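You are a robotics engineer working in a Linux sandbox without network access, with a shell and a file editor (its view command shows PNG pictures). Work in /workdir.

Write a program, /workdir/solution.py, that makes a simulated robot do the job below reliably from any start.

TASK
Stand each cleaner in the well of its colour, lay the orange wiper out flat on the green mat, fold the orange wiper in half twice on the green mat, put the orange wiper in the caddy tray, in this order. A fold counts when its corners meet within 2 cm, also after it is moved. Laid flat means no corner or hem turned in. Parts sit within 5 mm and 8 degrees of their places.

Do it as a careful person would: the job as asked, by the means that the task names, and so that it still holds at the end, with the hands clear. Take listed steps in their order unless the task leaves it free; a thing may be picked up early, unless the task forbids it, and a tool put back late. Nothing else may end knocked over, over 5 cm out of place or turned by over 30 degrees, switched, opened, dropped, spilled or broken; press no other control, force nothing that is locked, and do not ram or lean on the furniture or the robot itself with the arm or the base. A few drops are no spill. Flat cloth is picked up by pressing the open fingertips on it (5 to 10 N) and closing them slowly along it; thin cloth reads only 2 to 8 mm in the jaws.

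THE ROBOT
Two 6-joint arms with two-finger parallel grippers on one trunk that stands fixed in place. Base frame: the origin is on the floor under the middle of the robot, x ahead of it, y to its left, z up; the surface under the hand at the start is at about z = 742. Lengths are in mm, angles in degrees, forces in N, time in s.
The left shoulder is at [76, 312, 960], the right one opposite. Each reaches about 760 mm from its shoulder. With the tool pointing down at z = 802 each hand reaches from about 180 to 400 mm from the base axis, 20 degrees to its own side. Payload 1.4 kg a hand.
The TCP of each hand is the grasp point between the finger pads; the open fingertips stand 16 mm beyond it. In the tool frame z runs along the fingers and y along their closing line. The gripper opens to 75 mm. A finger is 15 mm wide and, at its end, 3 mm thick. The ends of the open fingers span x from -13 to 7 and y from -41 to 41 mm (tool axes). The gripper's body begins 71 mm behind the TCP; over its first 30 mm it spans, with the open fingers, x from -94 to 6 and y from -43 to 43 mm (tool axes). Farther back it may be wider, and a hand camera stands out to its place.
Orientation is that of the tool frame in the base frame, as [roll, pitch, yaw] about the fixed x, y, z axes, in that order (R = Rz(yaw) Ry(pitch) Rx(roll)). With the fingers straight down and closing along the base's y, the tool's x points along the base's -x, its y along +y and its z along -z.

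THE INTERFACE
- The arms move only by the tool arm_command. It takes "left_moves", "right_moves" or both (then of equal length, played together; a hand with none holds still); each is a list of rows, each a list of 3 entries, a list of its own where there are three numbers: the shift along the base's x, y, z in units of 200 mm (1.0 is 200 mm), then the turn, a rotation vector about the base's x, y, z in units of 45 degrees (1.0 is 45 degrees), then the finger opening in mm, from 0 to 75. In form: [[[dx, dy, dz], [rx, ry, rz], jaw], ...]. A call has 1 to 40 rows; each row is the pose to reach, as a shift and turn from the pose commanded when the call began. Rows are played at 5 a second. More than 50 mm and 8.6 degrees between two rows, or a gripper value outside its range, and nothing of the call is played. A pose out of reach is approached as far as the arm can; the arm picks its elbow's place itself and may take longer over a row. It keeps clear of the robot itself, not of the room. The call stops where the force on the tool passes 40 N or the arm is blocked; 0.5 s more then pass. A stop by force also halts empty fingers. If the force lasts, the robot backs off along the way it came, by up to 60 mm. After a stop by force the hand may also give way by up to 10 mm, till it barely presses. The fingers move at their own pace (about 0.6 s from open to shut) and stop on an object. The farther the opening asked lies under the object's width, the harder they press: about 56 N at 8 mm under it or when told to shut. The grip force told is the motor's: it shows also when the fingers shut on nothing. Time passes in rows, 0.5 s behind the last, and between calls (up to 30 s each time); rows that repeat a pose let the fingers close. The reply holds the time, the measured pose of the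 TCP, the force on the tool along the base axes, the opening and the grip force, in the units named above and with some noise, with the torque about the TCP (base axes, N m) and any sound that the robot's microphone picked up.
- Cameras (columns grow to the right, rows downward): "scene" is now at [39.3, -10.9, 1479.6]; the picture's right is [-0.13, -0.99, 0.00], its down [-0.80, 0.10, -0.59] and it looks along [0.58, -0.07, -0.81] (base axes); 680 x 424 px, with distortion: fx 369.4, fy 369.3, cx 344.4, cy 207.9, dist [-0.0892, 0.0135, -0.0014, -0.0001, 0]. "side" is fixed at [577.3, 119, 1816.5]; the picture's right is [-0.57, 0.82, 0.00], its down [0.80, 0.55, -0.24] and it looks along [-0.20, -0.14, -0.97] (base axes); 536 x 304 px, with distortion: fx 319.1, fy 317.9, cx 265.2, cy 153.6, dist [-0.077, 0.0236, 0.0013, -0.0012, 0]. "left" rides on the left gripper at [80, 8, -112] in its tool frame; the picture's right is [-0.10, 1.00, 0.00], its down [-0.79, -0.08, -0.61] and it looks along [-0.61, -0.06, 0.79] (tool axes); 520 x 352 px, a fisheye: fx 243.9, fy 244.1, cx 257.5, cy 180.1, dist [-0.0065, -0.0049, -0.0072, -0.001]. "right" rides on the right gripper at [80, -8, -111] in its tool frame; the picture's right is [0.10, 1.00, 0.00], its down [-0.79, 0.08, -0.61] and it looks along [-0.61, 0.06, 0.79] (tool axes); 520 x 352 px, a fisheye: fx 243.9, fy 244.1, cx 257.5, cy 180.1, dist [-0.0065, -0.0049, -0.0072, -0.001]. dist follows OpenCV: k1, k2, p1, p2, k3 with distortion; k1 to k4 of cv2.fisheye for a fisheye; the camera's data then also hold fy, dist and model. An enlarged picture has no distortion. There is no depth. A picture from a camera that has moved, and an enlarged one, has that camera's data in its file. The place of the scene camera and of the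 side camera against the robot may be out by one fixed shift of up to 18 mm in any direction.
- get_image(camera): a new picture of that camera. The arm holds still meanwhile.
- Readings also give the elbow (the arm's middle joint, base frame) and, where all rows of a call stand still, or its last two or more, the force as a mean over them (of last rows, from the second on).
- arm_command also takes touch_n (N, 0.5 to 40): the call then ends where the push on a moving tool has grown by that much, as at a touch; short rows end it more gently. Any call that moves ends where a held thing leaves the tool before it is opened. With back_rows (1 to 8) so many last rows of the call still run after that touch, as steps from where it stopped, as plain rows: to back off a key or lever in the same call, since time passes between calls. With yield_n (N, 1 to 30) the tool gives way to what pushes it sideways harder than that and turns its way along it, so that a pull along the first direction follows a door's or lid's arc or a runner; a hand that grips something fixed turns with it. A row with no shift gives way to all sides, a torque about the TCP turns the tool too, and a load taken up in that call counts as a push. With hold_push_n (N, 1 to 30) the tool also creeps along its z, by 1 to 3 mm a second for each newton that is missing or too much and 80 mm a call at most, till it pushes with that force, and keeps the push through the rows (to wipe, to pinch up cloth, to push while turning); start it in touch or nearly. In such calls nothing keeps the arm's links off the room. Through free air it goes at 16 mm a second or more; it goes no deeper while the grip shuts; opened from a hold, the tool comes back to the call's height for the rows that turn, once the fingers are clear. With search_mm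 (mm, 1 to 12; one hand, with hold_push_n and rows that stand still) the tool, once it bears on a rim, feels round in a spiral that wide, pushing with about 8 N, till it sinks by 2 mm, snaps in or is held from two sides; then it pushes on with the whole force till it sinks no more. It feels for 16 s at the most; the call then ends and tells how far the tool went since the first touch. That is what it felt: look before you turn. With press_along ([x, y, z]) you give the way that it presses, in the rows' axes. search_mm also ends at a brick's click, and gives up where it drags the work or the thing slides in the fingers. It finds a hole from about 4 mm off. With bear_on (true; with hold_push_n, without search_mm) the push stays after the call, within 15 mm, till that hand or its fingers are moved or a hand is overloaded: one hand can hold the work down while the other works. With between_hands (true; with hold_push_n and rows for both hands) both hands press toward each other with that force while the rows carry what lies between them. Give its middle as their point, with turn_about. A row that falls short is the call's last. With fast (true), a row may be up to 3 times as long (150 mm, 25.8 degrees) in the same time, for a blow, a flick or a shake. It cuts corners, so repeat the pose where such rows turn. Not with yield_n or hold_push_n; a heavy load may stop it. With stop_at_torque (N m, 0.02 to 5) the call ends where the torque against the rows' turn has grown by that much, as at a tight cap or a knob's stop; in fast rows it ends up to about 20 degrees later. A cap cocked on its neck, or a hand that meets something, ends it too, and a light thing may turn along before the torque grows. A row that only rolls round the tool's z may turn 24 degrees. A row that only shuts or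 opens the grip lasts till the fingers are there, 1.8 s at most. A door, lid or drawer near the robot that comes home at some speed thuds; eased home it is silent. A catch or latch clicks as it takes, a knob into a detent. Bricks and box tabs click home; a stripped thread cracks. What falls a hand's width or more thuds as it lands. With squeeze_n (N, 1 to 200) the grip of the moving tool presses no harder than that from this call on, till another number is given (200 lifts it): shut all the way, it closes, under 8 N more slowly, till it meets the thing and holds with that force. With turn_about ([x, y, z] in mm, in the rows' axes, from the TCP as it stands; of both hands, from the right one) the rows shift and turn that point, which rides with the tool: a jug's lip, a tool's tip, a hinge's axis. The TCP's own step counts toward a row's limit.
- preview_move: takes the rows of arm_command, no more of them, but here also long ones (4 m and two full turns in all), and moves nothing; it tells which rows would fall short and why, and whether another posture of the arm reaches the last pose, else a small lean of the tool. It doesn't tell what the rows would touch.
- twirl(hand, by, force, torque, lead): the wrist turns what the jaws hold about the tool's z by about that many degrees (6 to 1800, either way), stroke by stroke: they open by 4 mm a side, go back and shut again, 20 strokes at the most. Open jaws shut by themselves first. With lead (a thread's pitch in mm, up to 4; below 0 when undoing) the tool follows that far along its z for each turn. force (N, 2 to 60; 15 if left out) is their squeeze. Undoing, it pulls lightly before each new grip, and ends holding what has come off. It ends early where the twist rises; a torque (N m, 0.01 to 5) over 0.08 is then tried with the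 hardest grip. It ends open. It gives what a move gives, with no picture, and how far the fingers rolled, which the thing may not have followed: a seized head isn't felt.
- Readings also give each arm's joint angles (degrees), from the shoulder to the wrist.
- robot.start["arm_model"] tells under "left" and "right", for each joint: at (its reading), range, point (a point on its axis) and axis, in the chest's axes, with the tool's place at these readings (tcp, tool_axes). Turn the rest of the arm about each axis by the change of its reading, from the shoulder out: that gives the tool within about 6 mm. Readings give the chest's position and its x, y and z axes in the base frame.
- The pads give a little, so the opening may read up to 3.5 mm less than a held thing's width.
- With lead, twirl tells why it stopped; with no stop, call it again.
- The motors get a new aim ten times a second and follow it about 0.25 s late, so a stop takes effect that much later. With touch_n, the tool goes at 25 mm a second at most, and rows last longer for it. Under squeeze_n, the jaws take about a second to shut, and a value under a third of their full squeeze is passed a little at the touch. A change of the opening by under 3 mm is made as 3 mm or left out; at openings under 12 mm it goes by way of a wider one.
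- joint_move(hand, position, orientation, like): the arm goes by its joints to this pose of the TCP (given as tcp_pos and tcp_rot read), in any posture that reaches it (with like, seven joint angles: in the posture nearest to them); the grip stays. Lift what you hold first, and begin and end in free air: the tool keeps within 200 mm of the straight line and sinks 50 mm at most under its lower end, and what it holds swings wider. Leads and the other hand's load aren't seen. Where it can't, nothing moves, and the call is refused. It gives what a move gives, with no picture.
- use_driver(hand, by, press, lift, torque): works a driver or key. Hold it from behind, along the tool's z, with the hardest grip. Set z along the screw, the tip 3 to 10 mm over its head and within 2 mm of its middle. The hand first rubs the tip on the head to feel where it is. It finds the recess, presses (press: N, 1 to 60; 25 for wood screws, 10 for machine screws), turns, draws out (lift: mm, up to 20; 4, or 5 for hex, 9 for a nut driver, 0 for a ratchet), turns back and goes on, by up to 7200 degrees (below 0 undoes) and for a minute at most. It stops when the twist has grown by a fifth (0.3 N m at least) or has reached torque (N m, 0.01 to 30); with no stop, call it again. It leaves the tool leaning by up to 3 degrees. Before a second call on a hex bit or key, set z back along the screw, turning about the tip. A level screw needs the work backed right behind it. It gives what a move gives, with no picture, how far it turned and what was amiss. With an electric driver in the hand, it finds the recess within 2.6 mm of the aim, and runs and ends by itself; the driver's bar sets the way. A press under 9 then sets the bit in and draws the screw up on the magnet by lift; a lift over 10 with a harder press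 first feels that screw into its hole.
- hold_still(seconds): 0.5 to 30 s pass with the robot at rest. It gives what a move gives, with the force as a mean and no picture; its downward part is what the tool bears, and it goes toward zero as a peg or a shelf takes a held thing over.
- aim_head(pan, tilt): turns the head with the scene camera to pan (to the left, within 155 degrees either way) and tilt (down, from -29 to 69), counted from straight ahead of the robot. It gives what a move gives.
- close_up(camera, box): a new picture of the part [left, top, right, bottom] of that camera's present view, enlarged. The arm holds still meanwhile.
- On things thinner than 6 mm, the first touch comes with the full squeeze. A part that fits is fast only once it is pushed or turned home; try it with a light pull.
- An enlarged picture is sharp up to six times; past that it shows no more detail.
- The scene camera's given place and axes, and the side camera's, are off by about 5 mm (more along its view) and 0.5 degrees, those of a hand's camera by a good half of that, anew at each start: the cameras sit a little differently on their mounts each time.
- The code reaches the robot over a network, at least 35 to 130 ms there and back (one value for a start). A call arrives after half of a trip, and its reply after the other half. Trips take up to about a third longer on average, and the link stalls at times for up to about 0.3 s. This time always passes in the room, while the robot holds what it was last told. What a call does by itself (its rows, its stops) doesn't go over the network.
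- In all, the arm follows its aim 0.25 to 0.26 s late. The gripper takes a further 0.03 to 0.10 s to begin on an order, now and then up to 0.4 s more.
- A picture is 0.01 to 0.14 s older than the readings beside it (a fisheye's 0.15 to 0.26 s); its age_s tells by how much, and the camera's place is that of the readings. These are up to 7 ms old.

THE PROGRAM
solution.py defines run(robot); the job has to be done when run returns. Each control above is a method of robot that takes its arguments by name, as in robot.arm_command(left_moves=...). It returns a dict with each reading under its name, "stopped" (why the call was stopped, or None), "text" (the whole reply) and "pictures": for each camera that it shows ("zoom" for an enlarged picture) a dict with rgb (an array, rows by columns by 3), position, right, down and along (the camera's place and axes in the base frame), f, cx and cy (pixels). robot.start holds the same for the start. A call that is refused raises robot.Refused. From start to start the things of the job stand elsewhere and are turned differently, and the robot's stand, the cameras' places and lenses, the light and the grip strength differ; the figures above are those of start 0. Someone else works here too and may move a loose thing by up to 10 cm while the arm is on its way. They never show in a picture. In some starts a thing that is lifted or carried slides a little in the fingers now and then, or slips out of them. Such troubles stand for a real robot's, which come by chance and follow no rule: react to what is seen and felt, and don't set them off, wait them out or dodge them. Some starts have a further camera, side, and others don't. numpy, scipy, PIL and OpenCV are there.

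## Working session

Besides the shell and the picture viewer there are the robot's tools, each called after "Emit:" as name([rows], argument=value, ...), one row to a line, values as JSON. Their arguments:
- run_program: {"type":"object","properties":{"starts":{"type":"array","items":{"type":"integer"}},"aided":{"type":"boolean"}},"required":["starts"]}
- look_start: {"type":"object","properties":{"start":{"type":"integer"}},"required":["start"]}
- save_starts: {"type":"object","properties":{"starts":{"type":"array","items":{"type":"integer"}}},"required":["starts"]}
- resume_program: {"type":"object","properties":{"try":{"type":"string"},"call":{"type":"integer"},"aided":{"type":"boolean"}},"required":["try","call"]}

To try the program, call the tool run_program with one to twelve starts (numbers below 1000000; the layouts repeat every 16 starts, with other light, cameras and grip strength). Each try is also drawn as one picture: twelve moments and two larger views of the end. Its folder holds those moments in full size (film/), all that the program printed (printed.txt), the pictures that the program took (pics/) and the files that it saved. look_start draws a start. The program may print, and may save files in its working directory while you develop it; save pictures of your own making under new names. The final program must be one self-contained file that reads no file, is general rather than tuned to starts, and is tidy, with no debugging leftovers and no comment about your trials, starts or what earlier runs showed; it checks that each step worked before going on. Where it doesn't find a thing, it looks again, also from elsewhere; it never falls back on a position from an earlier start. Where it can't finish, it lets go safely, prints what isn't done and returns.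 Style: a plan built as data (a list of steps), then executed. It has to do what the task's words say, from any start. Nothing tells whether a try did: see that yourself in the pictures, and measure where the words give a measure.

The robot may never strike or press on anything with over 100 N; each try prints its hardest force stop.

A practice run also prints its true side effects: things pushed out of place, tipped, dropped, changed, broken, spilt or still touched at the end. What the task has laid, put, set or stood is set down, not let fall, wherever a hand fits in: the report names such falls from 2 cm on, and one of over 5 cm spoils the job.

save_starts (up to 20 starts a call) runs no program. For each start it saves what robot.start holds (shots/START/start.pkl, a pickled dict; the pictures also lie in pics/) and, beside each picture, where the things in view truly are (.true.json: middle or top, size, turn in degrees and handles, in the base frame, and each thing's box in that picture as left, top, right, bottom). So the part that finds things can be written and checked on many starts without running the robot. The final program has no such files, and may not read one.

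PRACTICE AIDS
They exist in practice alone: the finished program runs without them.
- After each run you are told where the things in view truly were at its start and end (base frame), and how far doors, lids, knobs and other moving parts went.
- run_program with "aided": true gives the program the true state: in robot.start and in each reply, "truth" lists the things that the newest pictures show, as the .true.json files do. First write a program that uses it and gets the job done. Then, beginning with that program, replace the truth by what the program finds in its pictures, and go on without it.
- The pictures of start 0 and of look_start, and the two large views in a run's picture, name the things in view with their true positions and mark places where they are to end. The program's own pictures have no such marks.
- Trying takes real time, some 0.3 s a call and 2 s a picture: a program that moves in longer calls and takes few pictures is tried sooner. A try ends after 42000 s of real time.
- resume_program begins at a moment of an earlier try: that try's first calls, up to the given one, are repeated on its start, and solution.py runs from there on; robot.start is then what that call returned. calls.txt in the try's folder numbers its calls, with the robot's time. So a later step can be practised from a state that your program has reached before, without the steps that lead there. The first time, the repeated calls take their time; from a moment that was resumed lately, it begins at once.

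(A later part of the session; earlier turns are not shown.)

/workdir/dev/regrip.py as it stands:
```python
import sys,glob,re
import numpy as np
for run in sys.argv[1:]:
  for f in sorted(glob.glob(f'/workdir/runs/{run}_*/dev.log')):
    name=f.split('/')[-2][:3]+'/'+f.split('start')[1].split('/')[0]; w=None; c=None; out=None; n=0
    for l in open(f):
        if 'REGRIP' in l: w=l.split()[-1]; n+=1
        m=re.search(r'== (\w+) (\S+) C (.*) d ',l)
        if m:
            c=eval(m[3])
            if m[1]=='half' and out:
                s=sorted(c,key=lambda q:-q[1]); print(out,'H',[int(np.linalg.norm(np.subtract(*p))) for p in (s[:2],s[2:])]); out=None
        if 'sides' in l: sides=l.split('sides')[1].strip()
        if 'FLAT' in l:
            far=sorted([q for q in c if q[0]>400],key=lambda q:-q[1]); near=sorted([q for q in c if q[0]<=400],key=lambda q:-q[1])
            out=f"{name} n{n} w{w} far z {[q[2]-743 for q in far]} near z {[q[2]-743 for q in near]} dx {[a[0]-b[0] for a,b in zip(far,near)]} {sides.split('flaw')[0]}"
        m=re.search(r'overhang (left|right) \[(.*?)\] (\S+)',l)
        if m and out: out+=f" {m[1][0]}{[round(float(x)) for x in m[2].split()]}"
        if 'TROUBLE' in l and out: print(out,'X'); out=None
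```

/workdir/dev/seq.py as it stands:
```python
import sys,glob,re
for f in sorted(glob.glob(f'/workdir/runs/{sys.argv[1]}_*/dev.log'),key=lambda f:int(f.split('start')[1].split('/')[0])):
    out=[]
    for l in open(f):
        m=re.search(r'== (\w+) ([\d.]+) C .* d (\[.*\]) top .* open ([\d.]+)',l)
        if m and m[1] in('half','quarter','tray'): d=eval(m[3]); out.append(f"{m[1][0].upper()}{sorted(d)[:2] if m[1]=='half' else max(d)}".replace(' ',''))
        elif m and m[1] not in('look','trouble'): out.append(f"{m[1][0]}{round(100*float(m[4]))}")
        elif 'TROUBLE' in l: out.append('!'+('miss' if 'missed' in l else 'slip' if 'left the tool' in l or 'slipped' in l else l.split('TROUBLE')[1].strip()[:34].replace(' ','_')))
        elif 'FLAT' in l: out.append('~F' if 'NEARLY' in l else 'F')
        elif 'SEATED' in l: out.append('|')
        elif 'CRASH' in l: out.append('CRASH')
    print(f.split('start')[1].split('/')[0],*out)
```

Emit:
run_program(starts=[196,197,198,199,200,201,202,203,204,205,206,207], aided=true)

```text
start 196: the program ran to its end; ended at 986 s after 505 calls; force stops 0; side effects: none; picture: runs/102_start196/film.png
truly, at the start (base frame, mm): contact cleaner can middle [597.0, 49.0, 802.0], turned 171.0 degrees; alcohol bottle middle [563.0, 124.0, 790.0], turned -55.0 degrees; swab tube middle [652.0, 206.0, 785.0], turned 133.0 degrees; grease pen middle [546.0, 229.0, 795.0], turned -71.0 degrees; orange wiper middle [374.0, -259.0, 764.0], its own corners [[440.0, -171.0, 743.0], [433.0, -275.0, 743.0], [349.0, -303.0, 743.0], [384.0, -199.0, 774.0]], 25% lying open; green mat top [360.0, -195.0, 742.0], turned 90.0 degrees; caddy tray top [294.0, 130.0, 744.0], turned 90.0 degrees; blue lead middle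 [294.0, 433.0, 743.0]; brown lead middle [294.0, 535.0, 743.0]; black lead middle [294.0, 331.0, 743.0]; blue plug middle [422.0, 457.0, 746.0], turned -90.0 degrees; blue plug middle [422.0, 409.0, 746.0], turned -90.0 degrees; brown plug middle [422.0, 511.0, 746.0], turned -90.0 degrees; black plug middle [422.0, 355.0, 746.0], turned -90.0 degrees; brown plug middle [422.0, 559.0, 746.0], turned -90.0 degrees; black plug middle [422.0, 307.0, 746.0], turned -90.0 degrees
truly, at the end (base frame, mm): contact cleaner can middle [424.0, 197.0, 807.0], turned 132.0 degrees; alcohol bottle middle [424.0, 143.0, 795.0], turned -84.0 degrees; swab tube middle [424.0, 96.0, 790.0], turned 63.0 degrees; grease pen middle [424.0, 57.0, 800.0], turned -91.0 degrees; orange wiper middle [289.0, 136.0, 748.0], its own corners [[341.0, 51.0, 750.0], [346.0, 53.0, 749.0], [346.0, 54.0, 746.0], [340.0, 61.0, 753.0]], 26% lying open; green mat top [360.0, -195.0, 742.0], turned 90.0 degrees; caddy tray top [294.0, 130.0, 744.0], turned 90.0 degrees; brown lead middle [294.0, 535.0, 743.0]; blue lead middle [294.0, 433.0, 743.0]; brown plug middle [422.0, 511.0, 746.0], turned -90.0 degrees; blue plug middle [422.0, 457.0, 746.0], turned -90.0 degrees; brown plug middle [422.0, 559.0, 746.0], turned -90.0 degrees; blue plug middle [422.0, 409.0, 746.0], turned -90.0 degrees; black lead middle [294.0, 331.0, 743.0]; black plug middle [422.0, 355.0, 746.0], turned -90.0 degrees; black plug middle [422.0, 307.0, 746.0], turned -90.0 degrees

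start 197: the program ran to its end; ended at 1680 s after 824 calls; force stops 0; side effects: none; picture: runs/102_start197/film.png
truly, at the start (base frame, mm): contact cleaner can middle [640.0, 17.0, 802.0], turned 154.0 degrees; alcohol bottle middle [683.0, 239.0, 790.0], turned -113.0 degrees; swab tube middle [545.0, 164.0, 785.0], turned 22.0 degrees; grease pen middle [657.0, 170.0, 795.0], turned -68.0 degrees; orange wiper middle [361.0, -152.0, 758.0], its own corners [[442.0, -71.0, 743.0], [426.0, -159.0, 743.0], [303.0, -197.0, 743.0], [318.0, -79.0, 757.0]], 27% lying open; green mat top [410.0, -145.0, 742.0], turned 90.0 degrees; caddy tray top [344.0, 180.0, 744.0], turned 90.0 degrees; cleaning caddy middle [375.0, 180.0, 759.0], turned -90.0 degrees; black lead middle [344.0, 381.0, 743.0]; black plug middle [472.0, 357.0, 746.0], turned -90.0 degrees; black plug middle [472.0, 405.0, 746.0], turned -90.0 degrees; blue lead middle [344.0, 483.0, 743.0]; blue plug middle [472.0, 459.0, 746.0], turned -90.0 degrees
truly, at the end (base frame, mm): contact cleaner can middle [474.0, 247.0, 807.0], turned 96.0 degrees; alcohol bottle middle [473.0, 193.0, 795.0], turned 177.0 degrees; swab tube middle [474.0, 147.0, 790.0], turned 22.0 degrees; grease pen middle [474.0, 107.0, 800.0], turned -89.0 degrees; orange wiper middle [336.0, 183.0, 748.0], its own corners [[397.0, 106.0, 745.0], [395.0, 107.0, 751.0], [394.0, 101.0, 752.0], [391.0, 106.0, 761.0]], 26% lying open; green mat top [410.0, -145.0, 742.0], turned 90.0 degrees; caddy tray top [344.0, 180.0, 744.0], turned 90.0 degrees; blue lead middle [344.0, 483.0, 743.0]; brown lead middle [344.0, 585.0, 743.0]; black lead middle [344.0, 381.0, 743.0]; blue plug middle [472.0,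 507.0, 746.0], turned -90.0 degrees; blue plug middle [472.0, 459.0, 746.0], turned -90.0 degrees; blue work t-shirt middle [424.0, -666.0, 786.0], its own corners (two of the hem, then the upper outer ends) [[522.0, -709.0, 742.0], [490.0, -690.0, 741.0], [520.0, -626.0, 770.0], [520.0, -641.0, 744.0]], the middle of its top edge [365.0, -645.0, 819.0], 12% lying open; brown plug middle [472.0, 561.0, 746.0], turned -90.0 degrees; black plug middle [472.0, 405.0, 746.0], turned -90.0 degrees; brown plug middle [472.0, 609.0, 746.0], turned -90.0 degrees

start 198: the program ran to its end; ended at 610 s after 335 calls; force stops 0; side effects: none; picture: runs/102_start198/film.png
truly, at the start (base frame, mm): contact cleaner can middle [587.0, 210.0, 802.0], turned 2.0 degrees; alcohol bottle middle [613.0, 109.0, 790.0], turned 24.0 degrees; swab tube middle [500.0, 162.0, 785.0], turned -124.0 degrees; grease pen middle [533.0, 257.0, 795.0], turned -83.0 degrees; orange wiper middle [363.0, -131.0, 758.0], its own corners [[467.0, -79.0, 747.0], [430.0, -154.0, 743.0], [305.0, -154.0, 743.0], [248.0, -85.0, 743.0]], 30% lying open; green mat top [360.0, -145.0, 742.0], turned 90.0 degrees; caddy tray top [294.0, 180.0, 744.0], turned 90.0 degrees; blue lead middle [294.0, 483.0, 743.0]; black lead middle [294.0, 381.0, 743.0]; brown lead middle [294.0, 585.0, 743.0]; blue plug middle [422.0, 459.0, 746.0], turned -90.0 degrees; blue plug middle [422.0, 507.0, 746.0], turned -90.0 degrees; black plug middle [422.0, 405.0, 746.0], turned -90.0 degrees; brown plug middle [422.0, 561.0, 746.0], turned -90.0 degrees; black plug middle [422.0, 357.0, 746.0], turned -90.0 degrees; brown plug middle [422.0, 609.0, 746.0], turned -90.0 degrees
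truly, at the end (base frame, mm): contact cleaner can middle [423.0, 248.0, 807.0], turned -68.0 degrees; alcohol bottle middle [424.0, 193.0, 795.0], turned -17.0 degrees; swab tube middle [424.0, 147.0, 790.0], turned -15.0 degrees; grease pen middle [424.0, 108.0, 800.0], turned -74.0 degrees; orange wiper middle [299.0, 184.0, 749.0], its own corners [[361.0, 104.0, 746.0], [359.0, 113.0, 753.0], [356.0, 101.0, 757.0], [360.0, 107.0, 747.0]], 26% lying open; green mat top [360.0, -145.0, 742.0], turned 90.0 degrees; caddy tray top [294.0, 180.0, 744.0], turned 90.0 degrees; blue lead middle [294.0, 483.0, 743.0]; brown lead middle [294.0, 585.0, 743.0]; black lead middle [294.0, 381.0, 743.0]; blue plug middle [422.0, 507.0, 746.0], turned -90.0 degrees; blue plug middle [422.0, 459.0, 746.0], turned -90.0 degrees; brown plug middle [422.0, 561.0, 746.0], turned -90.0 degrees; black plug middle [422.0, 405.0, 746.0], turned -90.0 degrees; blue work t-shirt middle [374.0, -666.0, 786.0], its own corners (two of the hem, then the upper outer ends) [[473.0, -709.0, 742.0], [440.0, -690.0, 741.0], [471.0, -626.0, 770.0], [470.0, -641.0, 744.0]], the middle of its top edge [315.0, -645.0, 819.0], 12% lying open; brown plug middle [422.0, 609.0, 746.0], turned -90.0 degrees

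start 199: the program ran to its end; ended at 1949 s after 944 calls; force stops 0; side effects: none; picture: runs/102_start199/film.png
truly, at the start (base frame, mm): contact cleaner can middle [645.0, 67.0, 802.0], turned -102.0 degrees; alcohol bottle middle [666.0, 193.0, 790.0], turned 33.0 degrees; swab tube middle [633.0, 260.0, 785.0], turned -95.0 degrees; grease pen middle [547.0, 226.0, 795.0], turned -104.0 degrees; orange wiper middle [417.0, -176.0, 760.0], its own corners [[520.0, -158.0, 743.0], [464.0, -223.0, 743.0], [378.0, -210.0, 743.0], [403.0, -65.0, 752.0]], 25% lying open; green mat top [410.0, -145.0, 742.0], turned 90.0 degrees; caddy tray top [344.0, 180.0, 744.0], turned 90.0 degrees; blue lead middle [344.0, 483.0, 743.0]; black lead middle [344.0, 381.0, 743.0]; brown lead middle [344.0, 585.0, 743.0]; blue plug middle [472.0, 459.0, 746.0], turned -90.0 degrees; blue plug middle [472.0, 507.0, 746.0], turned -90.0 degrees; black plug middle [472.0, 405.0, 746.0], turned -90.0 degrees; brown plug middle [472.0, 561.0, 746.0], turned -90.0 degrees; black plug middle [472.0, 357.0, 746.0], turned -90.0 degrees; brown plug middle [472.0, 609.0, 746.0], turned -90.0 degrees
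truly, at the end (base frame, mm): contact cleaner can middle [473.0, 247.0, 807.0], turned -141.0 degrees; alcohol bottle middle [474.0, 193.0, 795.0], turned -36.0 degrees; swab tube middle [473.0, 147.0, 790.0], turned -165.0 degrees; grease pen middle [473.0, 108.0, 800.0], turned -114.0 degrees; orange wiper middle [387.0, -111.0, 744.0], its own corners [[489.0, -257.0, 744.0], [520.0, 27.0, 757.0], [247.0, 39.0, 743.0], [253.0, -247.0, 743.0]], 90% lying open; green mat top [410.0, -145.0, 742.0], turned 90.0 degrees; caddy tray top [344.0, 180.0, 744.0], turned 90.0 degrees; blue lead middle [344.0, 483.0, 743.0]; brown lead middle [344.0, 585.0, 743.0]; black lead middle [344.0, 381.0, 743.0]; blue plug middle [472.0, 507.0, 746.0], turned -90.0 degrees; blue work t-shirt middle [424.0, -666.0, 786.0], its own corners (two of the hem, then the upper outer ends) [[522.0, -709.0, 742.0], [490.0, -690.0, 741.0], [520.0, -626.0, 770.0], [520.0, -641.0, 744.0]], the middle of its top edge [365.0, -645.0, 819.0], 12% lying open; blue plug middle [472.0, 459.0, 746.0], turned -90.0 degrees; brown plug middle [472.0, 561.0, 746.0], turned -90.0 degrees; black plug middle [472.0, 405.0, 746.0], turned -90.0 degrees; brown plug middle [472.0, 609.0, 746.0], turned -90.0 degrees
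CRASH

start 200: the program ran to its end; ended at 1923 s after 851 calls; force stops 0; side effects: none; picture: runs/102_start200/film.png
truly, at the start (base frame, mm): contact cleaner can middle [688.0, 130.0, 802.0], turned 134.0 degrees; alcohol bottle middle [607.0, 212.0, 790.0], turned -26.0 degrees; swab tube middle [502.0, 162.0, 785.0], turned -116.0 degrees; grease pen middle [617.0, 310.0, 795.0], turned -88.0 degrees; orange wiper middle [334.0, -63.0, 764.0], its own corners [[382.0, 26.0, 750.0], [389.0, -71.0, 743.0], [308.0, -124.0, 743.0], [319.0, 15.0, 789.0]], 21% lying open; green mat top [360.0, -95.0, 742.0], turned 90.0 degrees; caddy tray top [294.0, 230.0, 744.0], turned 90.0 degrees; cleaning caddy middle [325.0, 230.0, 759.0], turned -90.0 degrees; black plug middle [422.0, 407.0, 746.0], turned -90.0 degrees; black lead middle [294.0, 431.0, 743.0]; black plug middle [422.0, 455.0, 746.0], turned -90.0 degrees; blue plug middle [422.0, 509.0, 746.0], turned -90.0 degrees; blue lead middle [294.0, 533.0, 743.0]; blue plug middle [422.0, 557.0, 746.0], turned -90.0 degrees
truly, at the end (base frame, mm): contact cleaner can middle [424.0, 297.0, 807.0], turned 84.0 degrees; alcohol bottle middle [424.0, 243.0, 795.0], turned -96.0 degrees; swab tube middle [425.0, 197.0, 790.0], turned -116.0 degrees; grease pen middle [425.0, 156.0, 800.0], turned -107.0 degrees; orange wiper middle [384.0, -101.0, 745.0], its own corners [[243.0, 50.0, 744.0], [523.0, 19.0, 764.0], [524.0, -249.0, 743.0], [233.0, -220.0, 743.0]], 95% lying open; green mat top [360.0, -95.0, 742.0], turned 90.0 degrees; caddy tray top [295.0, 229.0, 744.0], turned 90.0 degrees; blue lead middle [294.0, 533.0, 743.0]; black lead middle [294.0, 431.0, 743.0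]; blue work t-shirt middle [374.0, -616.0, 786.0], its own corners (two of the hem, then the upper outer ends) [[472.0, -659.0, 742.0], [440.0, -640.0, 741.0], [471.0, -576.0, 770.0], [470.0, -591.0, 744.0]], the middle of its top edge [315.0, -595.0, 819.0], 12% lying open; blue plug middle [422.0, 509.0, 746.0], turned -90.0 degrees; black plug middle [422.0, 455.0, 746.0], turned -90.0 degrees; blue plug middle [422.0, 557.0, 746.0], turned -90.0 degrees; brown lead middle [294.0, 635.0, 743.0]; black plug middle [422.0, 407.0, 746.0], turned -90.0 degrees; brown plug middle [422.0, 611.0, 746.0], turned -90.0 degrees
CRASH

start 201: the program ran to its end; ended at 430 s after 261 calls; force stops 0; side effects: none; picture: runs/102_start201/film.png
truly, at the start (base frame, mm): contact cleaner can middle [624.0, 85.0, 802.0], turned 12.0 degrees; alcohol bottle middle [555.0, 56.0, 790.0], turned 8.0 degrees; swab tube middle [574.0, 169.0, 785.0], turned -34.0 degrees; grease pen middle [667.0, 160.0, 795.0], turned -120.0 degrees; orange wiper middle [423.0, -177.0, 762.0], its own corners [[484.0, -102.0, 751.0], [480.0, -197.0, 743.0], [365.0, -209.0, 743.0], [421.0, -99.0, 752.0]], 22% lying open; green mat top [410.0, -195.0, 742.0], turned 90.0 degrees; caddy tray top [344.0, 130.0, 744.0], turned 90.0 degrees; blue lead middle [344.0, 433.0, 743.0]; brown lead middle [344.0, 535.0, 743.0]; black lead middle [344.0, 331.0, 743.0]; blue plug middle [472.0, 457.0, 746.0], turned -90.0 degrees; blue plug middle [472.0, 409.0, 746.0], turned -90.0 degrees; brown plug middle [472.0, 511.0, 746.0], turned -90.0 degrees; black plug middle [472.0, 355.0, 746.0], turned -90.0 degrees; brown plug middle [472.0, 559.0, 746.0], turned -90.0 degrees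; black plug middle [472.0, 307.0, 746.0], turned -90.0 degrees
truly, at the end (base frame, mm): contact cleaner can middle [720.0, 265.0, 762.0], turned -143.0 degrees; alcohol bottle middle [472.0, 145.0, 795.0], turned -102.0 degrees; swab tube middle [473.0, 96.0, 790.0], turned -95.0 degrees; grease pen middle [473.0, 57.0, 800.0], turned -122.0 degrees; orange wiper middle [423.0, -177.0, 762.0], its own corners [[484.0, -102.0, 751.0], [480.0, -197.0, 743.0], [365.0, -209.0, 743.0], [421.0, -99.0, 752.0]], 22% lying open; green mat top [410.0, -195.0, 742.0], turned 90.0 degrees; caddy tray top [344.0, 130.0, 744.0], turned 90.0 degrees; blue lead middle [344.0, 433.0, 743.0]; brown lead middle [344.0, 535.0, 743.0]; black lead middle [344.0, 331.0, 743.0]; blue plug middle [472.0, 457.0, 746.0], turned -90.0 degrees; brown plug middle [472.0, 511.0, 746.0], turned -90.0 degrees; blue plug middle [472.0, 409.0, 746.0], turned -90.0 degrees; brown plug middle [472.0, 559.0, 746.0], turned -90.0 degrees; black plug middle [472.0, 355.0, 746.0], turned -90.0 degrees; blue work t-shirt middle [424.0, -716.0, 786.0], its own corners (two of the hem, then the upper outer ends) [[523.0, -759.0, 742.0], [490.0, -740.0, 741.0], [521.0, -676.0, 770.0], [520.0, -690.0, 744.0]], the middle of its top edge [365.0, -695.0, 819.0], 12% lying open

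start 202: the program ran to its end; ended at 1133 s after 598 calls; force stops 0; side effects: none; picture: runs/102_start202/film.png
truly, at the start (base frame, mm): contact cleaner can middle [686.0, -32.0, 802.0], turned 31.0 degrees; alcohol bottle middle [717.0, 133.0, 790.0], turned -144.0 degrees; swab tube middle [542.0, 122.0, 785.0], turned -55.0 degrees; grease pen middle [527.0, 226.0, 795.0], turned -98.0 degrees; orange wiper middle [358.0, -252.0, 759.0], its own corners [[478.0, -240.0, 743.0], [410.0, -305.0, 743.0], [278.0, -251.0, 743.0], [297.0, -155.0, 743.0]], 29% lying open; green mat top [360.0, -195.0, 742.0], turned 90.0 degrees; caddy tray top [294.0, 130.0, 744.0], turned 90.0 degrees; blue lead middle [294.0, 433.0, 743.0]; brown lead middle [294.0, 535.0, 743.0]; black lead middle [294.0, 331.0, 743.0]; blue plug middle [422.0, 457.0, 746.0], turned -90.0 degrees; blue plug middle [422.0, 409.0, 746.0], turned -90.0 degrees; brown plug middle [422.0, 511.0, 746.0], turned -90.0 degrees; black plug middle [422.0, 355.0, 746.0], turned -90.0 degrees; brown plug middle [422.0, 559.0, 746.0], turned -90.0 degrees; black plug middle [422.0, 307.0, 746.0], turned -90.0 degrees
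truly, at the end (base frame, mm): contact cleaner can middle [424.0, 197.0, 807.0], turned -9.0 degrees; alcohol bottle middle [423.0, 143.0, 795.0], turned 145.0 degrees; swab tube middle [424.0, 95.0, 790.0], turned -125.0 degrees; grease pen middle [422.0, 56.0, 800.0], turned -117.0 degrees; orange wiper middle [283.0, 139.0, 749.0], its own corners [[343.0, 61.0, 749.0], [341.0, 60.0, 754.0], [342.0, 58.0, 756.0], [339.0, 65.0, 757.0]], 26% lying open; green mat top [360.0, -195.0, 742.0], turned 90.0 degrees; caddy tray top [294.0, 130.0, 744.0], turned 90.0 degrees; blue lead middle [294.0, 433.0, 743.0]; brown lead middle [294.0, 535.0, 743.0]; blue plug middle [422.0, 457.0, 746.0], turned -90.0 degrees; brown plug middle [422.0, 511.0, 746.0], turned -90.0 degrees; blue plug middle [422.0, 409.0, 746.0], turned -90.0 degrees; brown plug middle [422.0, 559.0, 746.0], turned -90.0 degrees; black lead middle [294.0, 331.0, 743.0]; black plug middle [422.0, 355.0, 746.0], turned -90.0 degrees; blue work t-shirt middle [374.0, -716.0, 786.0], its own corners (two of the hem, then the upper outer ends) [[472.0, -759.0, 742.0], [440.0, -740.0, 741.0], [470.0, -676.0, 770.0], [470.0, -691.0, 744.0]], the middle of its top edge [315.0, -695.0, 819.0], 12% lying open

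start 203: the program ran to its end; ended at 544 s after 308 calls; force stops 0; side effects: none; picture: runs/102_start203/film.png
truly, at the start (base frame, mm): contact cleaner can middle [611.0, 264.0, 802.0], turned -97.0 degrees; alcohol bottle middle [505.0, 226.0, 790.0], turned -3.0 degrees; swab tube middle [613.0, 140.0, 785.0], turned 56.0 degrees; grease pen middle [596.0, 348.0, 795.0], turned -112.0 degrees; orange wiper middle [417.0, -51.0, 760.0], its own corners [[508.0, -3.0, 756.0], [471.0, -86.0, 743.0], [354.0, -55.0, 743.0], [382.0, 34.0, 744.0]], 23% lying open; green mat top [360.0, -45.0, 742.0], turned 90.0 degrees; caddy tray top [294.0, 280.0, 744.0], turned 90.0 degrees; black lead middle [294.0, 481.0, 743.0]; blue lead middle [294.0, 583.0, 743.0]; brown lead middle [294.0, 685.0, 743.0]; black plug middle [422.0, 505.0, 746.0], turned -90.0 degrees; blue plug middle [422.0, 559.0, 746.0], turned -90.0 degrees; black plug middle [422.0, 457.0, 746.0], turned -90.0 degrees; blue plug middle [422.0, 607.0, 746.0], turned -90.0 degrees; brown plug middle [422.0, 661.0, 746.0], turned -90.0 degrees; cleaning caddy middle [325.0, 280.0, 759.0], turned -90.0 degrees
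truly, at the end (base frame, mm): contact cleaner can middle [422.0, 347.0, 807.0], turned -177.0 degrees; alcohol bottle middle [422.0, 293.0, 795.0], turned -81.0 degrees; swab tube middle [423.0, 248.0, 790.0], turned -24.0 degrees; grease pen middle [424.0, 207.0, 800.0], turned -123.0 degrees; orange wiper middle [292.0, 301.0, 750.0], its own corners [[345.0, 217.0, 745.0], [343.0, 216.0, 746.0], [330.0, 215.0, 749.0], [330.0, 213.0, 752.0]], 24% lying open; green mat top [360.0, -45.0, 742.0], turned 90.0 degrees; caddy tray top [294.0, 280.0, 744.0], turned 90.0 degrees; blue work t-shirt middle [374.0, -566.0, 786.0], its own corners (two of the hem, then the upper outer ends) [[472.0, -609.0, 742.0], [440.0, -590.0, 741.0], [471.0, -526.0, 770.0], [470.0, -541.0, 744.0]], the middle of its top edge [315.0, -545.0, 819.0], 12% lying open; black lead middle [294.0, 481.0, 743.0]; blue lead middle [294.0, 583.0, 743.0]; black plug middle [422.0, 505.0, 746.0], turned -90.0 degrees; black plug middle [422.0, 457.0, 746.0], turned -90.0 degrees; blue plug middle [422.0, 559.0, 746.0], turned -90.0 degrees; blue plug middle [422.0, 607.0, 746.0], turned -90.0 degrees; brown lead middle [294.0, 685.0, 743.0]; brown plug middle [422.0, 661.0, 746.0], turned -90.0 degrees

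start 204: the program ran to its end; ended at 815 s after 436 calls; force stops 0; side effects: none; picture: runs/102_start204/film.png
truly, at the start (base frame, mm): contact cleaner can middle [498.0, 244.0, 802.0], turned 94.0 degrees; alcohol bottle middle [670.0, 160.0, 790.0], turned -174.0 degrees; swab tube middle [612.0, 35.0, 785.0], turned -156.0 degrees; grease pen middle [600.0, 335.0, 795.0], turned -63.0 degrees; orange wiper middle [363.0, -74.0, 764.0], its own corners [[449.0, -60.0, 753.0], [394.0, -117.0, 743.0], [321.0, -111.0, 773.0], [349.0, 18.0, 743.0]], 22% lying open; green mat top [360.0, -45.0, 742.0], turned 90.0 degrees; caddy tray top [294.0, 280.0, 744.0], turned 90.0 degrees; cleaning caddy middle [325.0, 280.0, 759.0], turned -90.0 degrees; black lead middle [294.0, 481.0, 743.0]; black plug middle [422.0, 457.0, 746.0], turned -90.0 degrees; black plug middle [422.0, 505.0, 746.0], turned -90.0 degrees; blue plug middle [422.0, 559.0, 746.0], turned -90.0 degrees; blue lead middle [294.0, 583.0, 743.0]; blue plug middle [422.0, 607.0, 746.0], turned -90.0 degrees
truly, at the end (base frame, mm): contact cleaner can middle [422.0, 348.0, 807.0], turned 14.0 degrees; alcohol bottle middle [422.0, 294.0, 795.0], turned 107.0 degrees; swab tube middle [424.0, 247.0, 790.0], turned 154.0 degrees; grease pen middle [424.0, 207.0, 800.0], turned -73.0 degrees; orange wiper middle [293.0, 296.0, 748.0], its own corners [[363.0, 226.0, 747.0], [357.0, 233.0, 763.0], [361.0, 221.0, 750.0], [361.0, 225.0, 748.0]], 26% lying open; green mat top [360.0, -45.0, 742.0], turned 90.0 degrees; caddy tray top [294.0, 280.0, 744.0], turned 90.0 degrees; blue work t-shirt middle [374.0, -566.0, 786.0], its own corners (two of the hem, then the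 upper outer ends) [[472.0, -609.0, 742.0], [440.0, -590.0, 741.0], [470.0, -526.0, 770.0], [470.0, -541.0, 744.0]], the middle of its top edge [315.0, -545.0, 819.0], 12% lying open; black lead middle [294.0, 481.0, 743.0]; blue lead middle [294.0, 583.0, 743.0]; black plug middle [422.0, 505.0, 746.0], turned -90.0 degrees; black plug middle [422.0, 457.0, 746.0], turned -90.0 degrees; blue plug middle [422.0, 559.0, 746.0], turned -90.0 degrees; blue plug middle [422.0, 607.0, 746.0], turned -90.0 degrees; brown lead middle [294.0, 685.0, 743.0]; brown plug middle [422.0, 661.0, 746.0], turned -90.0 degrees

start 205: the program ran to its end; ended at 450 s after 276 calls; force stops 0; side effects: none; picture: runs/102_start205/film.png
truly, at the start (base frame, mm): contact cleaner can middle [674.0, 68.0, 802.0], turned -38.0 degrees; alcohol bottle middle [613.0, 153.0, 790.0], turned 20.0 degrees; swab tube middle [512.0, 53.0, 785.0], turned 20.0 degrees; grease pen middle [504.0, 214.0, 795.0], turned -81.0 degrees; orange wiper middle [313.0, -187.0, 757.0], its own corners [[402.0, -110.0, 745.0], [382.0, -196.0, 743.0], [289.0, -248.0, 743.0], [199.0, -129.0, 743.0]], 36% lying open; green mat top [360.0, -195.0, 742.0], turned 90.0 degrees; caddy tray top [294.0, 130.0, 744.0], turned 90.0 degrees; blue lead middle [294.0, 433.0, 743.0]; brown lead middle [294.0, 535.0, 743.0]; black lead middle [294.0, 331.0, 743.0]; blue plug middle [422.0, 457.0, 746.0], turned -90.0 degrees; blue plug middle [422.0, 409.0, 746.0], turned -90.0 degrees; brown plug middle [422.0, 511.0, 746.0], turned -90.0 degrees; black plug middle [422.0, 355.0, 746.0], turned -90.0 degrees; brown plug middle [422.0, 559.0, 746.0], turned -90.0 degrees; black plug middle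 [422.0, 307.0, 746.0], turned -90.0 degrees
truly, at the end (base frame, mm): contact cleaner can middle [423.0, 197.0, 807.0], turned -87.0 degrees; alcohol bottle middle [424.0, 143.0, 795.0], turned -50.0 degrees; swab tube middle [424.0, 96.0, 790.0], turned -40.0 degrees; grease pen middle [423.0, 57.0, 800.0], turned -101.0 degrees; orange wiper middle [287.0, 111.0, 748.0], its own corners [[348.0, 35.0, 749.0], [348.0, 36.0, 747.0], [352.0, 34.0, 752.0], [351.0, 34.0, 751.0]], 26% lying open; green mat top [360.0, -195.0, 742.0], turned 90.0 degrees; caddy tray top [294.0, 130.0, 744.0], turned 90.0 degrees; brown lead middle [294.0, 535.0, 743.0]; blue lead middle [294.0, 433.0, 743.0]; brown plug middle [422.0, 511.0, 746.0], turned -90.0 degrees; blue plug middle [422.0, 457.0, 746.0], turned -90.0 degrees; brown plug middle [422.0, 559.0, 746.0], turned -90.0 degrees; blue plug middle [422.0, 409.0, 746.0], turned -90.0 degrees; black lead middle [294.0, 331.0, 743.0]; black plug middle [422.0, 355.0, 746.0], turned -90.0 degrees; blue work t-shirt middle [374.0, -716.0, 786.0], its own corners (two of the hem, then the upper outer ends) [[473.0, -759.0, 742.0], [440.0, -740.0, 741.0], [471.0, -676.0, 770.0], [470.0, -691.0, 744.0]], the middle of its top edge [315.0, -695.0, 819.0], 12% lying open

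start 206: the program ran to its end; ended at 619 s after 348 calls; force stops 0; side effects: none; picture: runs/102_start206/film.png
truly, at the start (base frame, mm): contact cleaner can middle [682.0, 131.0, 802.0], turned 47.0 degrees; alcohol bottle middle [740.0, 215.0, 790.0], turned 22.0 degrees; swab tube middle [551.0, 196.0, 785.0], turned 41.0 degrees; grease pen middle [540.0, 322.0, 795.0], turned -89.0 degrees; orange wiper middle [376.0, -100.0, 767.0], its own corners [[460.0, -80.0, 743.0], [405.0, -141.0, 743.0], [326.0, -117.0, 778.0], [401.0, -23.0, 752.0]], 18% lying open; green mat top [410.0, -95.0, 742.0], turned 90.0 degrees; caddy tray top [344.0, 230.0, 744.0], turned 90.0 degrees; blue lead middle [344.0, 533.0, 743.0]; black lead middle [344.0, 431.0, 743.0]; brown lead middle [344.0, 635.0, 743.0]; blue plug middle [472.0, 509.0, 746.0], turned -90.0 degrees; black plug middle [472.0, 455.0, 746.0], turned -90.0 degrees; blue plug middle [472.0, 557.0, 746.0], turned -90.0 degrees; black plug middle [472.0, 407.0, 746.0], turned -90.0 degrees; brown plug middle [472.0, 611.0, 746.0], turned -90.0 degrees; brown plug middle [472.0, 659.0, 746.0], turned -90.0 degrees
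truly, at the end (base frame, mm): contact cleaner can middle [473.0, 298.0, 807.0], turned -5.0 degrees; alcohol bottle middle [474.0, 243.0, 795.0], turned -36.0 degrees; swab tube middle [473.0, 197.0, 790.0], turned 14.0 degrees; grease pen middle [473.0, 157.0, 800.0], turned -109.0 degrees; orange wiper middle [352.0, 247.0, 749.0], its own corners [[422.0, 176.0, 745.0], [419.0, 180.0, 756.0], [417.0, 173.0, 757.0], [412.0, 177.0, 764.0]], 25% lying open; green mat top [410.0, -95.0, 742.0], turned 90.0 degrees; caddy tray top [344.0, 230.0, 744.0], turned 90.0 degrees; blue lead middle [344.0, 533.0, 743.0]; black lead middle [344.0, 431.0, 743.0]; blue work t-shirt middle [424.0, -616.0, 786.0], its own corners (two of the hem, then the upper outer ends) [[522.0, -659.0, 742.0], [490.0, -640.0, 741.0], [521.0, -576.0, 770.0], [520.0, -590.0, 744.0]], the middle of its top edge [365.0, -595.0, 819.0], 12% lying open; brown lead middle [344.0, 635.0, 743.0]; blue plug middle [472.0, 509.0, 746.0], turned -90.0 degrees; black plug middle [472.0, 455.0, 746.0], turned -90.0 degrees; blue plug middle [472.0, 557.0, 746.0], turned -90.0 degrees; black plug middle [472.0, 407.0, 746.0], turned -90.0 degrees; brown plug middle [472.0, 611.0, 746.0], turned -90.0 degrees

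start 207: the program ran to its end; ended at 764 s after 443 calls; force stops 0; side effects: none; picture: runs/102_start207/film.png
truly, at the start (base frame, mm): contact cleaner can middle [671.0, -37.0, 802.0], turned -24.0 degrees; alcohol bottle middle [626.0, 198.0, 790.0], turned -37.0 degrees; swab tube middle [544.0, 136.0, 785.0], turned -111.0 degrees; grease pen middle [565.0, 223.0, 795.0], turned -104.0 degrees; orange wiper middle [406.0, -109.0, 761.0], its own corners [[489.0, -46.0, 745.0], [456.0, -137.0, 743.0], [335.0, -127.0, 743.0], [428.0, -26.0, 774.0]], 23% lying open; green mat top [410.0, -145.0, 742.0], turned 90.0 degrees; caddy tray top [344.0, 180.0, 744.0], turned 90.0 degrees; blue lead middle [344.0, 483.0, 743.0]; black lead middle [344.0, 381.0, 743.0]; brown lead middle [344.0, 585.0, 743.0]; blue plug middle [472.0, 459.0, 746.0], turned -90.0 degrees; blue plug middle [472.0, 507.0, 746.0], turned -90.0 degrees; black plug middle [472.0, 405.0, 746.0], turned -90.0 degrees; brown plug middle [472.0, 561.0, 746.0], turned -90.0 degrees; black plug middle [472.0, 357.0, 746.0], turned -90.0 degrees; brown plug middle [472.0, 609.0, 746.0], turned -90.0 degrees
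truly, at the end (base frame, mm): contact cleaner can middle [474.0, 248.0, 807.0], turned -61.0 degrees; alcohol bottle middle [474.0, 195.0, 795.0], turned -108.0 degrees; swab tube middle [474.0, 147.0, 790.0], turned 179.0 degrees; grease pen middle [474.0, 107.0, 800.0], turned -124.0 degrees; orange wiper middle [340.0, 191.0, 748.0], its own corners [[397.0, 111.0, 746.0], [399.0, 113.0, 745.0], [396.0, 110.0, 753.0], [395.0, 107.0, 749.0]], 26% lying open; green mat top [410.0, -145.0, 742.0], turned 90.0 degrees; caddy tray top [344.0, 180.0, 744.0], turned 90.0 degrees; blue lead middle [344.0, 483.0, 743.0]; brown lead middle [344.0, 585.0, 743.0]; black lead middle [344.0, 381.0, 743.0]; blue plug middle [472.0, 507.0, 746.0], turned -90.0 degrees; blue plug middle [472.0, 459.0, 746.0], turned -90.0 degrees; brown plug middle [472.0, 561.0, 746.0], turned -90.0 degrees; blue work t-shirt middle [424.0, -666.0, 786.0], its own corners (two of the hem, then the upper outer ends) [[522.0, -709.0, 742.0], [490.0, -690.0, 741.0], [520.0, -626.0, 770.0], [520.0, -641.0, 744.0]], the middle of its top edge [365.0, -645.0, 819.0], 12% lying open; black plug middle [472.0, 405.0, 746.0], turned -90.0 degrees; brown plug middle [472.0, 609.0, 746.0], turned -90.0 degrees
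```

```bash
cd /workdir/dev; python seq.py 102 | sed -E 's/( ![a-z_:]+)\1+/\1*/g'; python regrip.py 102 | cut -c1-200 | head -70
```

```text
196 | d23 d30 l45 l79 l95 l94 s94 !miss l88 l95 l96 l98 l99 l96 F H[4,11] s28 Q13 T11
197 | d37 l43 l62 l70 l98 s98 F H[2,7] s29 Q12 l30 l33 d30 d39 l53 l44 l73 l90 s93 s95 l80 l82 l95 s95 l97 s97 s96 l98 l89 l99 s99 F H[7,21] s28 Q17 T17
198 | d36 l44 l50 l71 l98 F H[6,7] s29 Q12 T13
199 | d42 l39 l62 l88 l91 l88 l89 l87 l90 l93 l97 l90 l90 l89 s88 l89 s89 l95 l89 l86 l90 l88 s88 l90 l97 l90 l88 l97 l88 l88 l91 l88 l90 CRASH
200 | d31 l84 l98 s98 F H[2,4] s28 Q14 d25 d37 l43 l48 l85 l96 s98 s98 l96 l97 s96 F H[8,18] s28 Q26 d20 d25 l35 l34 d24 l34 l34 l33 l33 l32 l33 l33 l32 d45 l62 l74 l95 CRASH
201 !slip !a_cleaner_is_not_to_be_seen,_or_no !a_cleaner_is_not_to_be_seen,_or_no !a_cleaner_is_not_to_be_seen,_or_no !a_cleaner_is_not_to_be_seen,_or_no !a_cleaner_is_not_to_be_seen,_or_no !a_cleaner_is_not_to_be_seen,_or_no !a_cleaner_is_not_to_be_seen,_or_no !a_cleaner_is_not_to_be_seen,_or_no !a_cleaner_is_not_to_be_seen,_or_no !a_cleaner_is_not_to_be_seen,_or_no !a_cleaner_is_not_to_be_seen,_or_no
202 | d37 d45 l46 l53 l67 l66 l76 l82 l93 l91 !miss l91 s93 s93 l96 s96 F H[5,16] s29 Q9 T9
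203 | d35 !miss d48 l76 l98 F H[7,14] s27 Q12 T17
204 | d26 !miss d31 l47 l60 l93 l96 l98 F !miss l99 F H[2,11] s28 Q20 T18
205 | d41 l63 l99 F H[6,6] s29 Q12 T6
206 | d31 d46 !miss l54 l79 l98 s98 F H[7,13] s27 Q19 T21
207 | d25 d28 l73 l98 s98 l99 F !miss l98 F !miss l98 F H[2,5] s29 Q12 T9
102/196 n10 w2.1 far z [16, 0] near z [1, 8] dx [284, 293] [286.4 291.4 294.5 298.7] cuts [4.5 9.9 4.5 3.7]  l[-130, 136] r[-132, 134] H [4, 11]
102/197 n4 w1.8 far z [14, 2] near z [1, 2] dx [285, 294] [295.5 287.9 289.4 290.6] cuts [1.7 0.7 5.1 4. ]  l[-130, 138] r[-132, 131] H [2, 7]
102/197 n17 w1.8 far z [18, 3] near z [12, 1] dx [278, 293] [296.3 286.8 293.6 294.1] cuts [ 3.5  3.7  3.9 11.5]  l[-135, 134] r[-130, 128] H [21, 7]
102/198 n4 w1.7 far z [2, 3] near z [0, 0] dx [294, 295] [294.9 289.1 294.7 296.8] cuts [4.  4.5 0.8 4.7]  l[-132, 133] r[-126, 132] H [7, 6]
102/200 n2 w1.7 far z [12, 7] near z [0, 0] dx [287, 291] [295.1 291.9 297.7 293.7] cuts [5.2 5.6 3.4 3.7]  l[-133, 135] r[-131, 132] H [2, 4]
102/200 n8 w1.7 far z [0, 0] near z [2, 13] dx [295, 284] [289.6 279.5 299.6 298.6] cuts [9.9 0.7 6.5 5.8]  l[-130, 138] r[-132, 137] H [8, 18]
102/202 n10 w1.9 far z [0, 2] near z [10, 2] dx [270, 293] [295.2 280.1 286.2 295.9] cuts [5.8 3.8 2.4 9.5]  l[-132, 133] r[-134, 131] H [16, 5]
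102/203 n2 w1.8 far z [10, 2] near z [0, 13] dx [293, 292] [299.7 295.9 296.8 292.3] cuts [7.4 2.4 2.3 4.6]  l[-137, 133] r[-132, 134] H [7, 14]
102/204 n5 w1.6 far z [13, 0] near z [5, 0] dx [286, 295] [294.3 284.  293.7 293.6] cuts [5.9 1.2 1.2 4.5]  l[-133, 137] r[-118, 140] X
102/204 n6 w1.5 far z [0, 13] near z [0, 0] dx [295, 290] [292.1 286.9 292.5 296. ] cuts [4.  4.6 2.9 4.7]  l[-129, 135] r[-132, 134] H [2, 11]
102/205 n2 w1.8 far z [16, 0] near z [4, 0] dx [289, 294] [296.7 291.3 294.1 295. ] cuts [4.4 3.6 5.1 5.6]  l[-127, 134] r[-129, 132] H [6, 6]
102/206 n3 w1.7 far z [9, 6] near z [10, 5] dx [282, 296] [299.1 289.2 286.4 293.4] cuts [4.2 2.8 0.8 8.1]  l[-132, 134] r[-132, 133] H [13, 7]
102/207 n3 w1.6 far z [9, 7] near z [0, 0] dx [292, 296] [296.3 292.3 293.9 294.6] cuts [1.8 0.7 3.5 2.3]  l[-98, 135] r[-128, 134] X
102/207 n4 w1.6 far z [10, 0] near z [1, 0] dx [285, 296] [298.6 285.3 294.3 295.7] cuts [5.  2.2 1.1 7.5]  l[-122, 138] r[-114, 135] X
102/207 n5 w1.6 far z [11, 3] near z [0, 0] dx [290, 294] [296.9 288.9 296.  295.8] cuts [2.9 2.  3.9 4.3]  l[-127, 135] r[-131, 133] H [5, 2]
```

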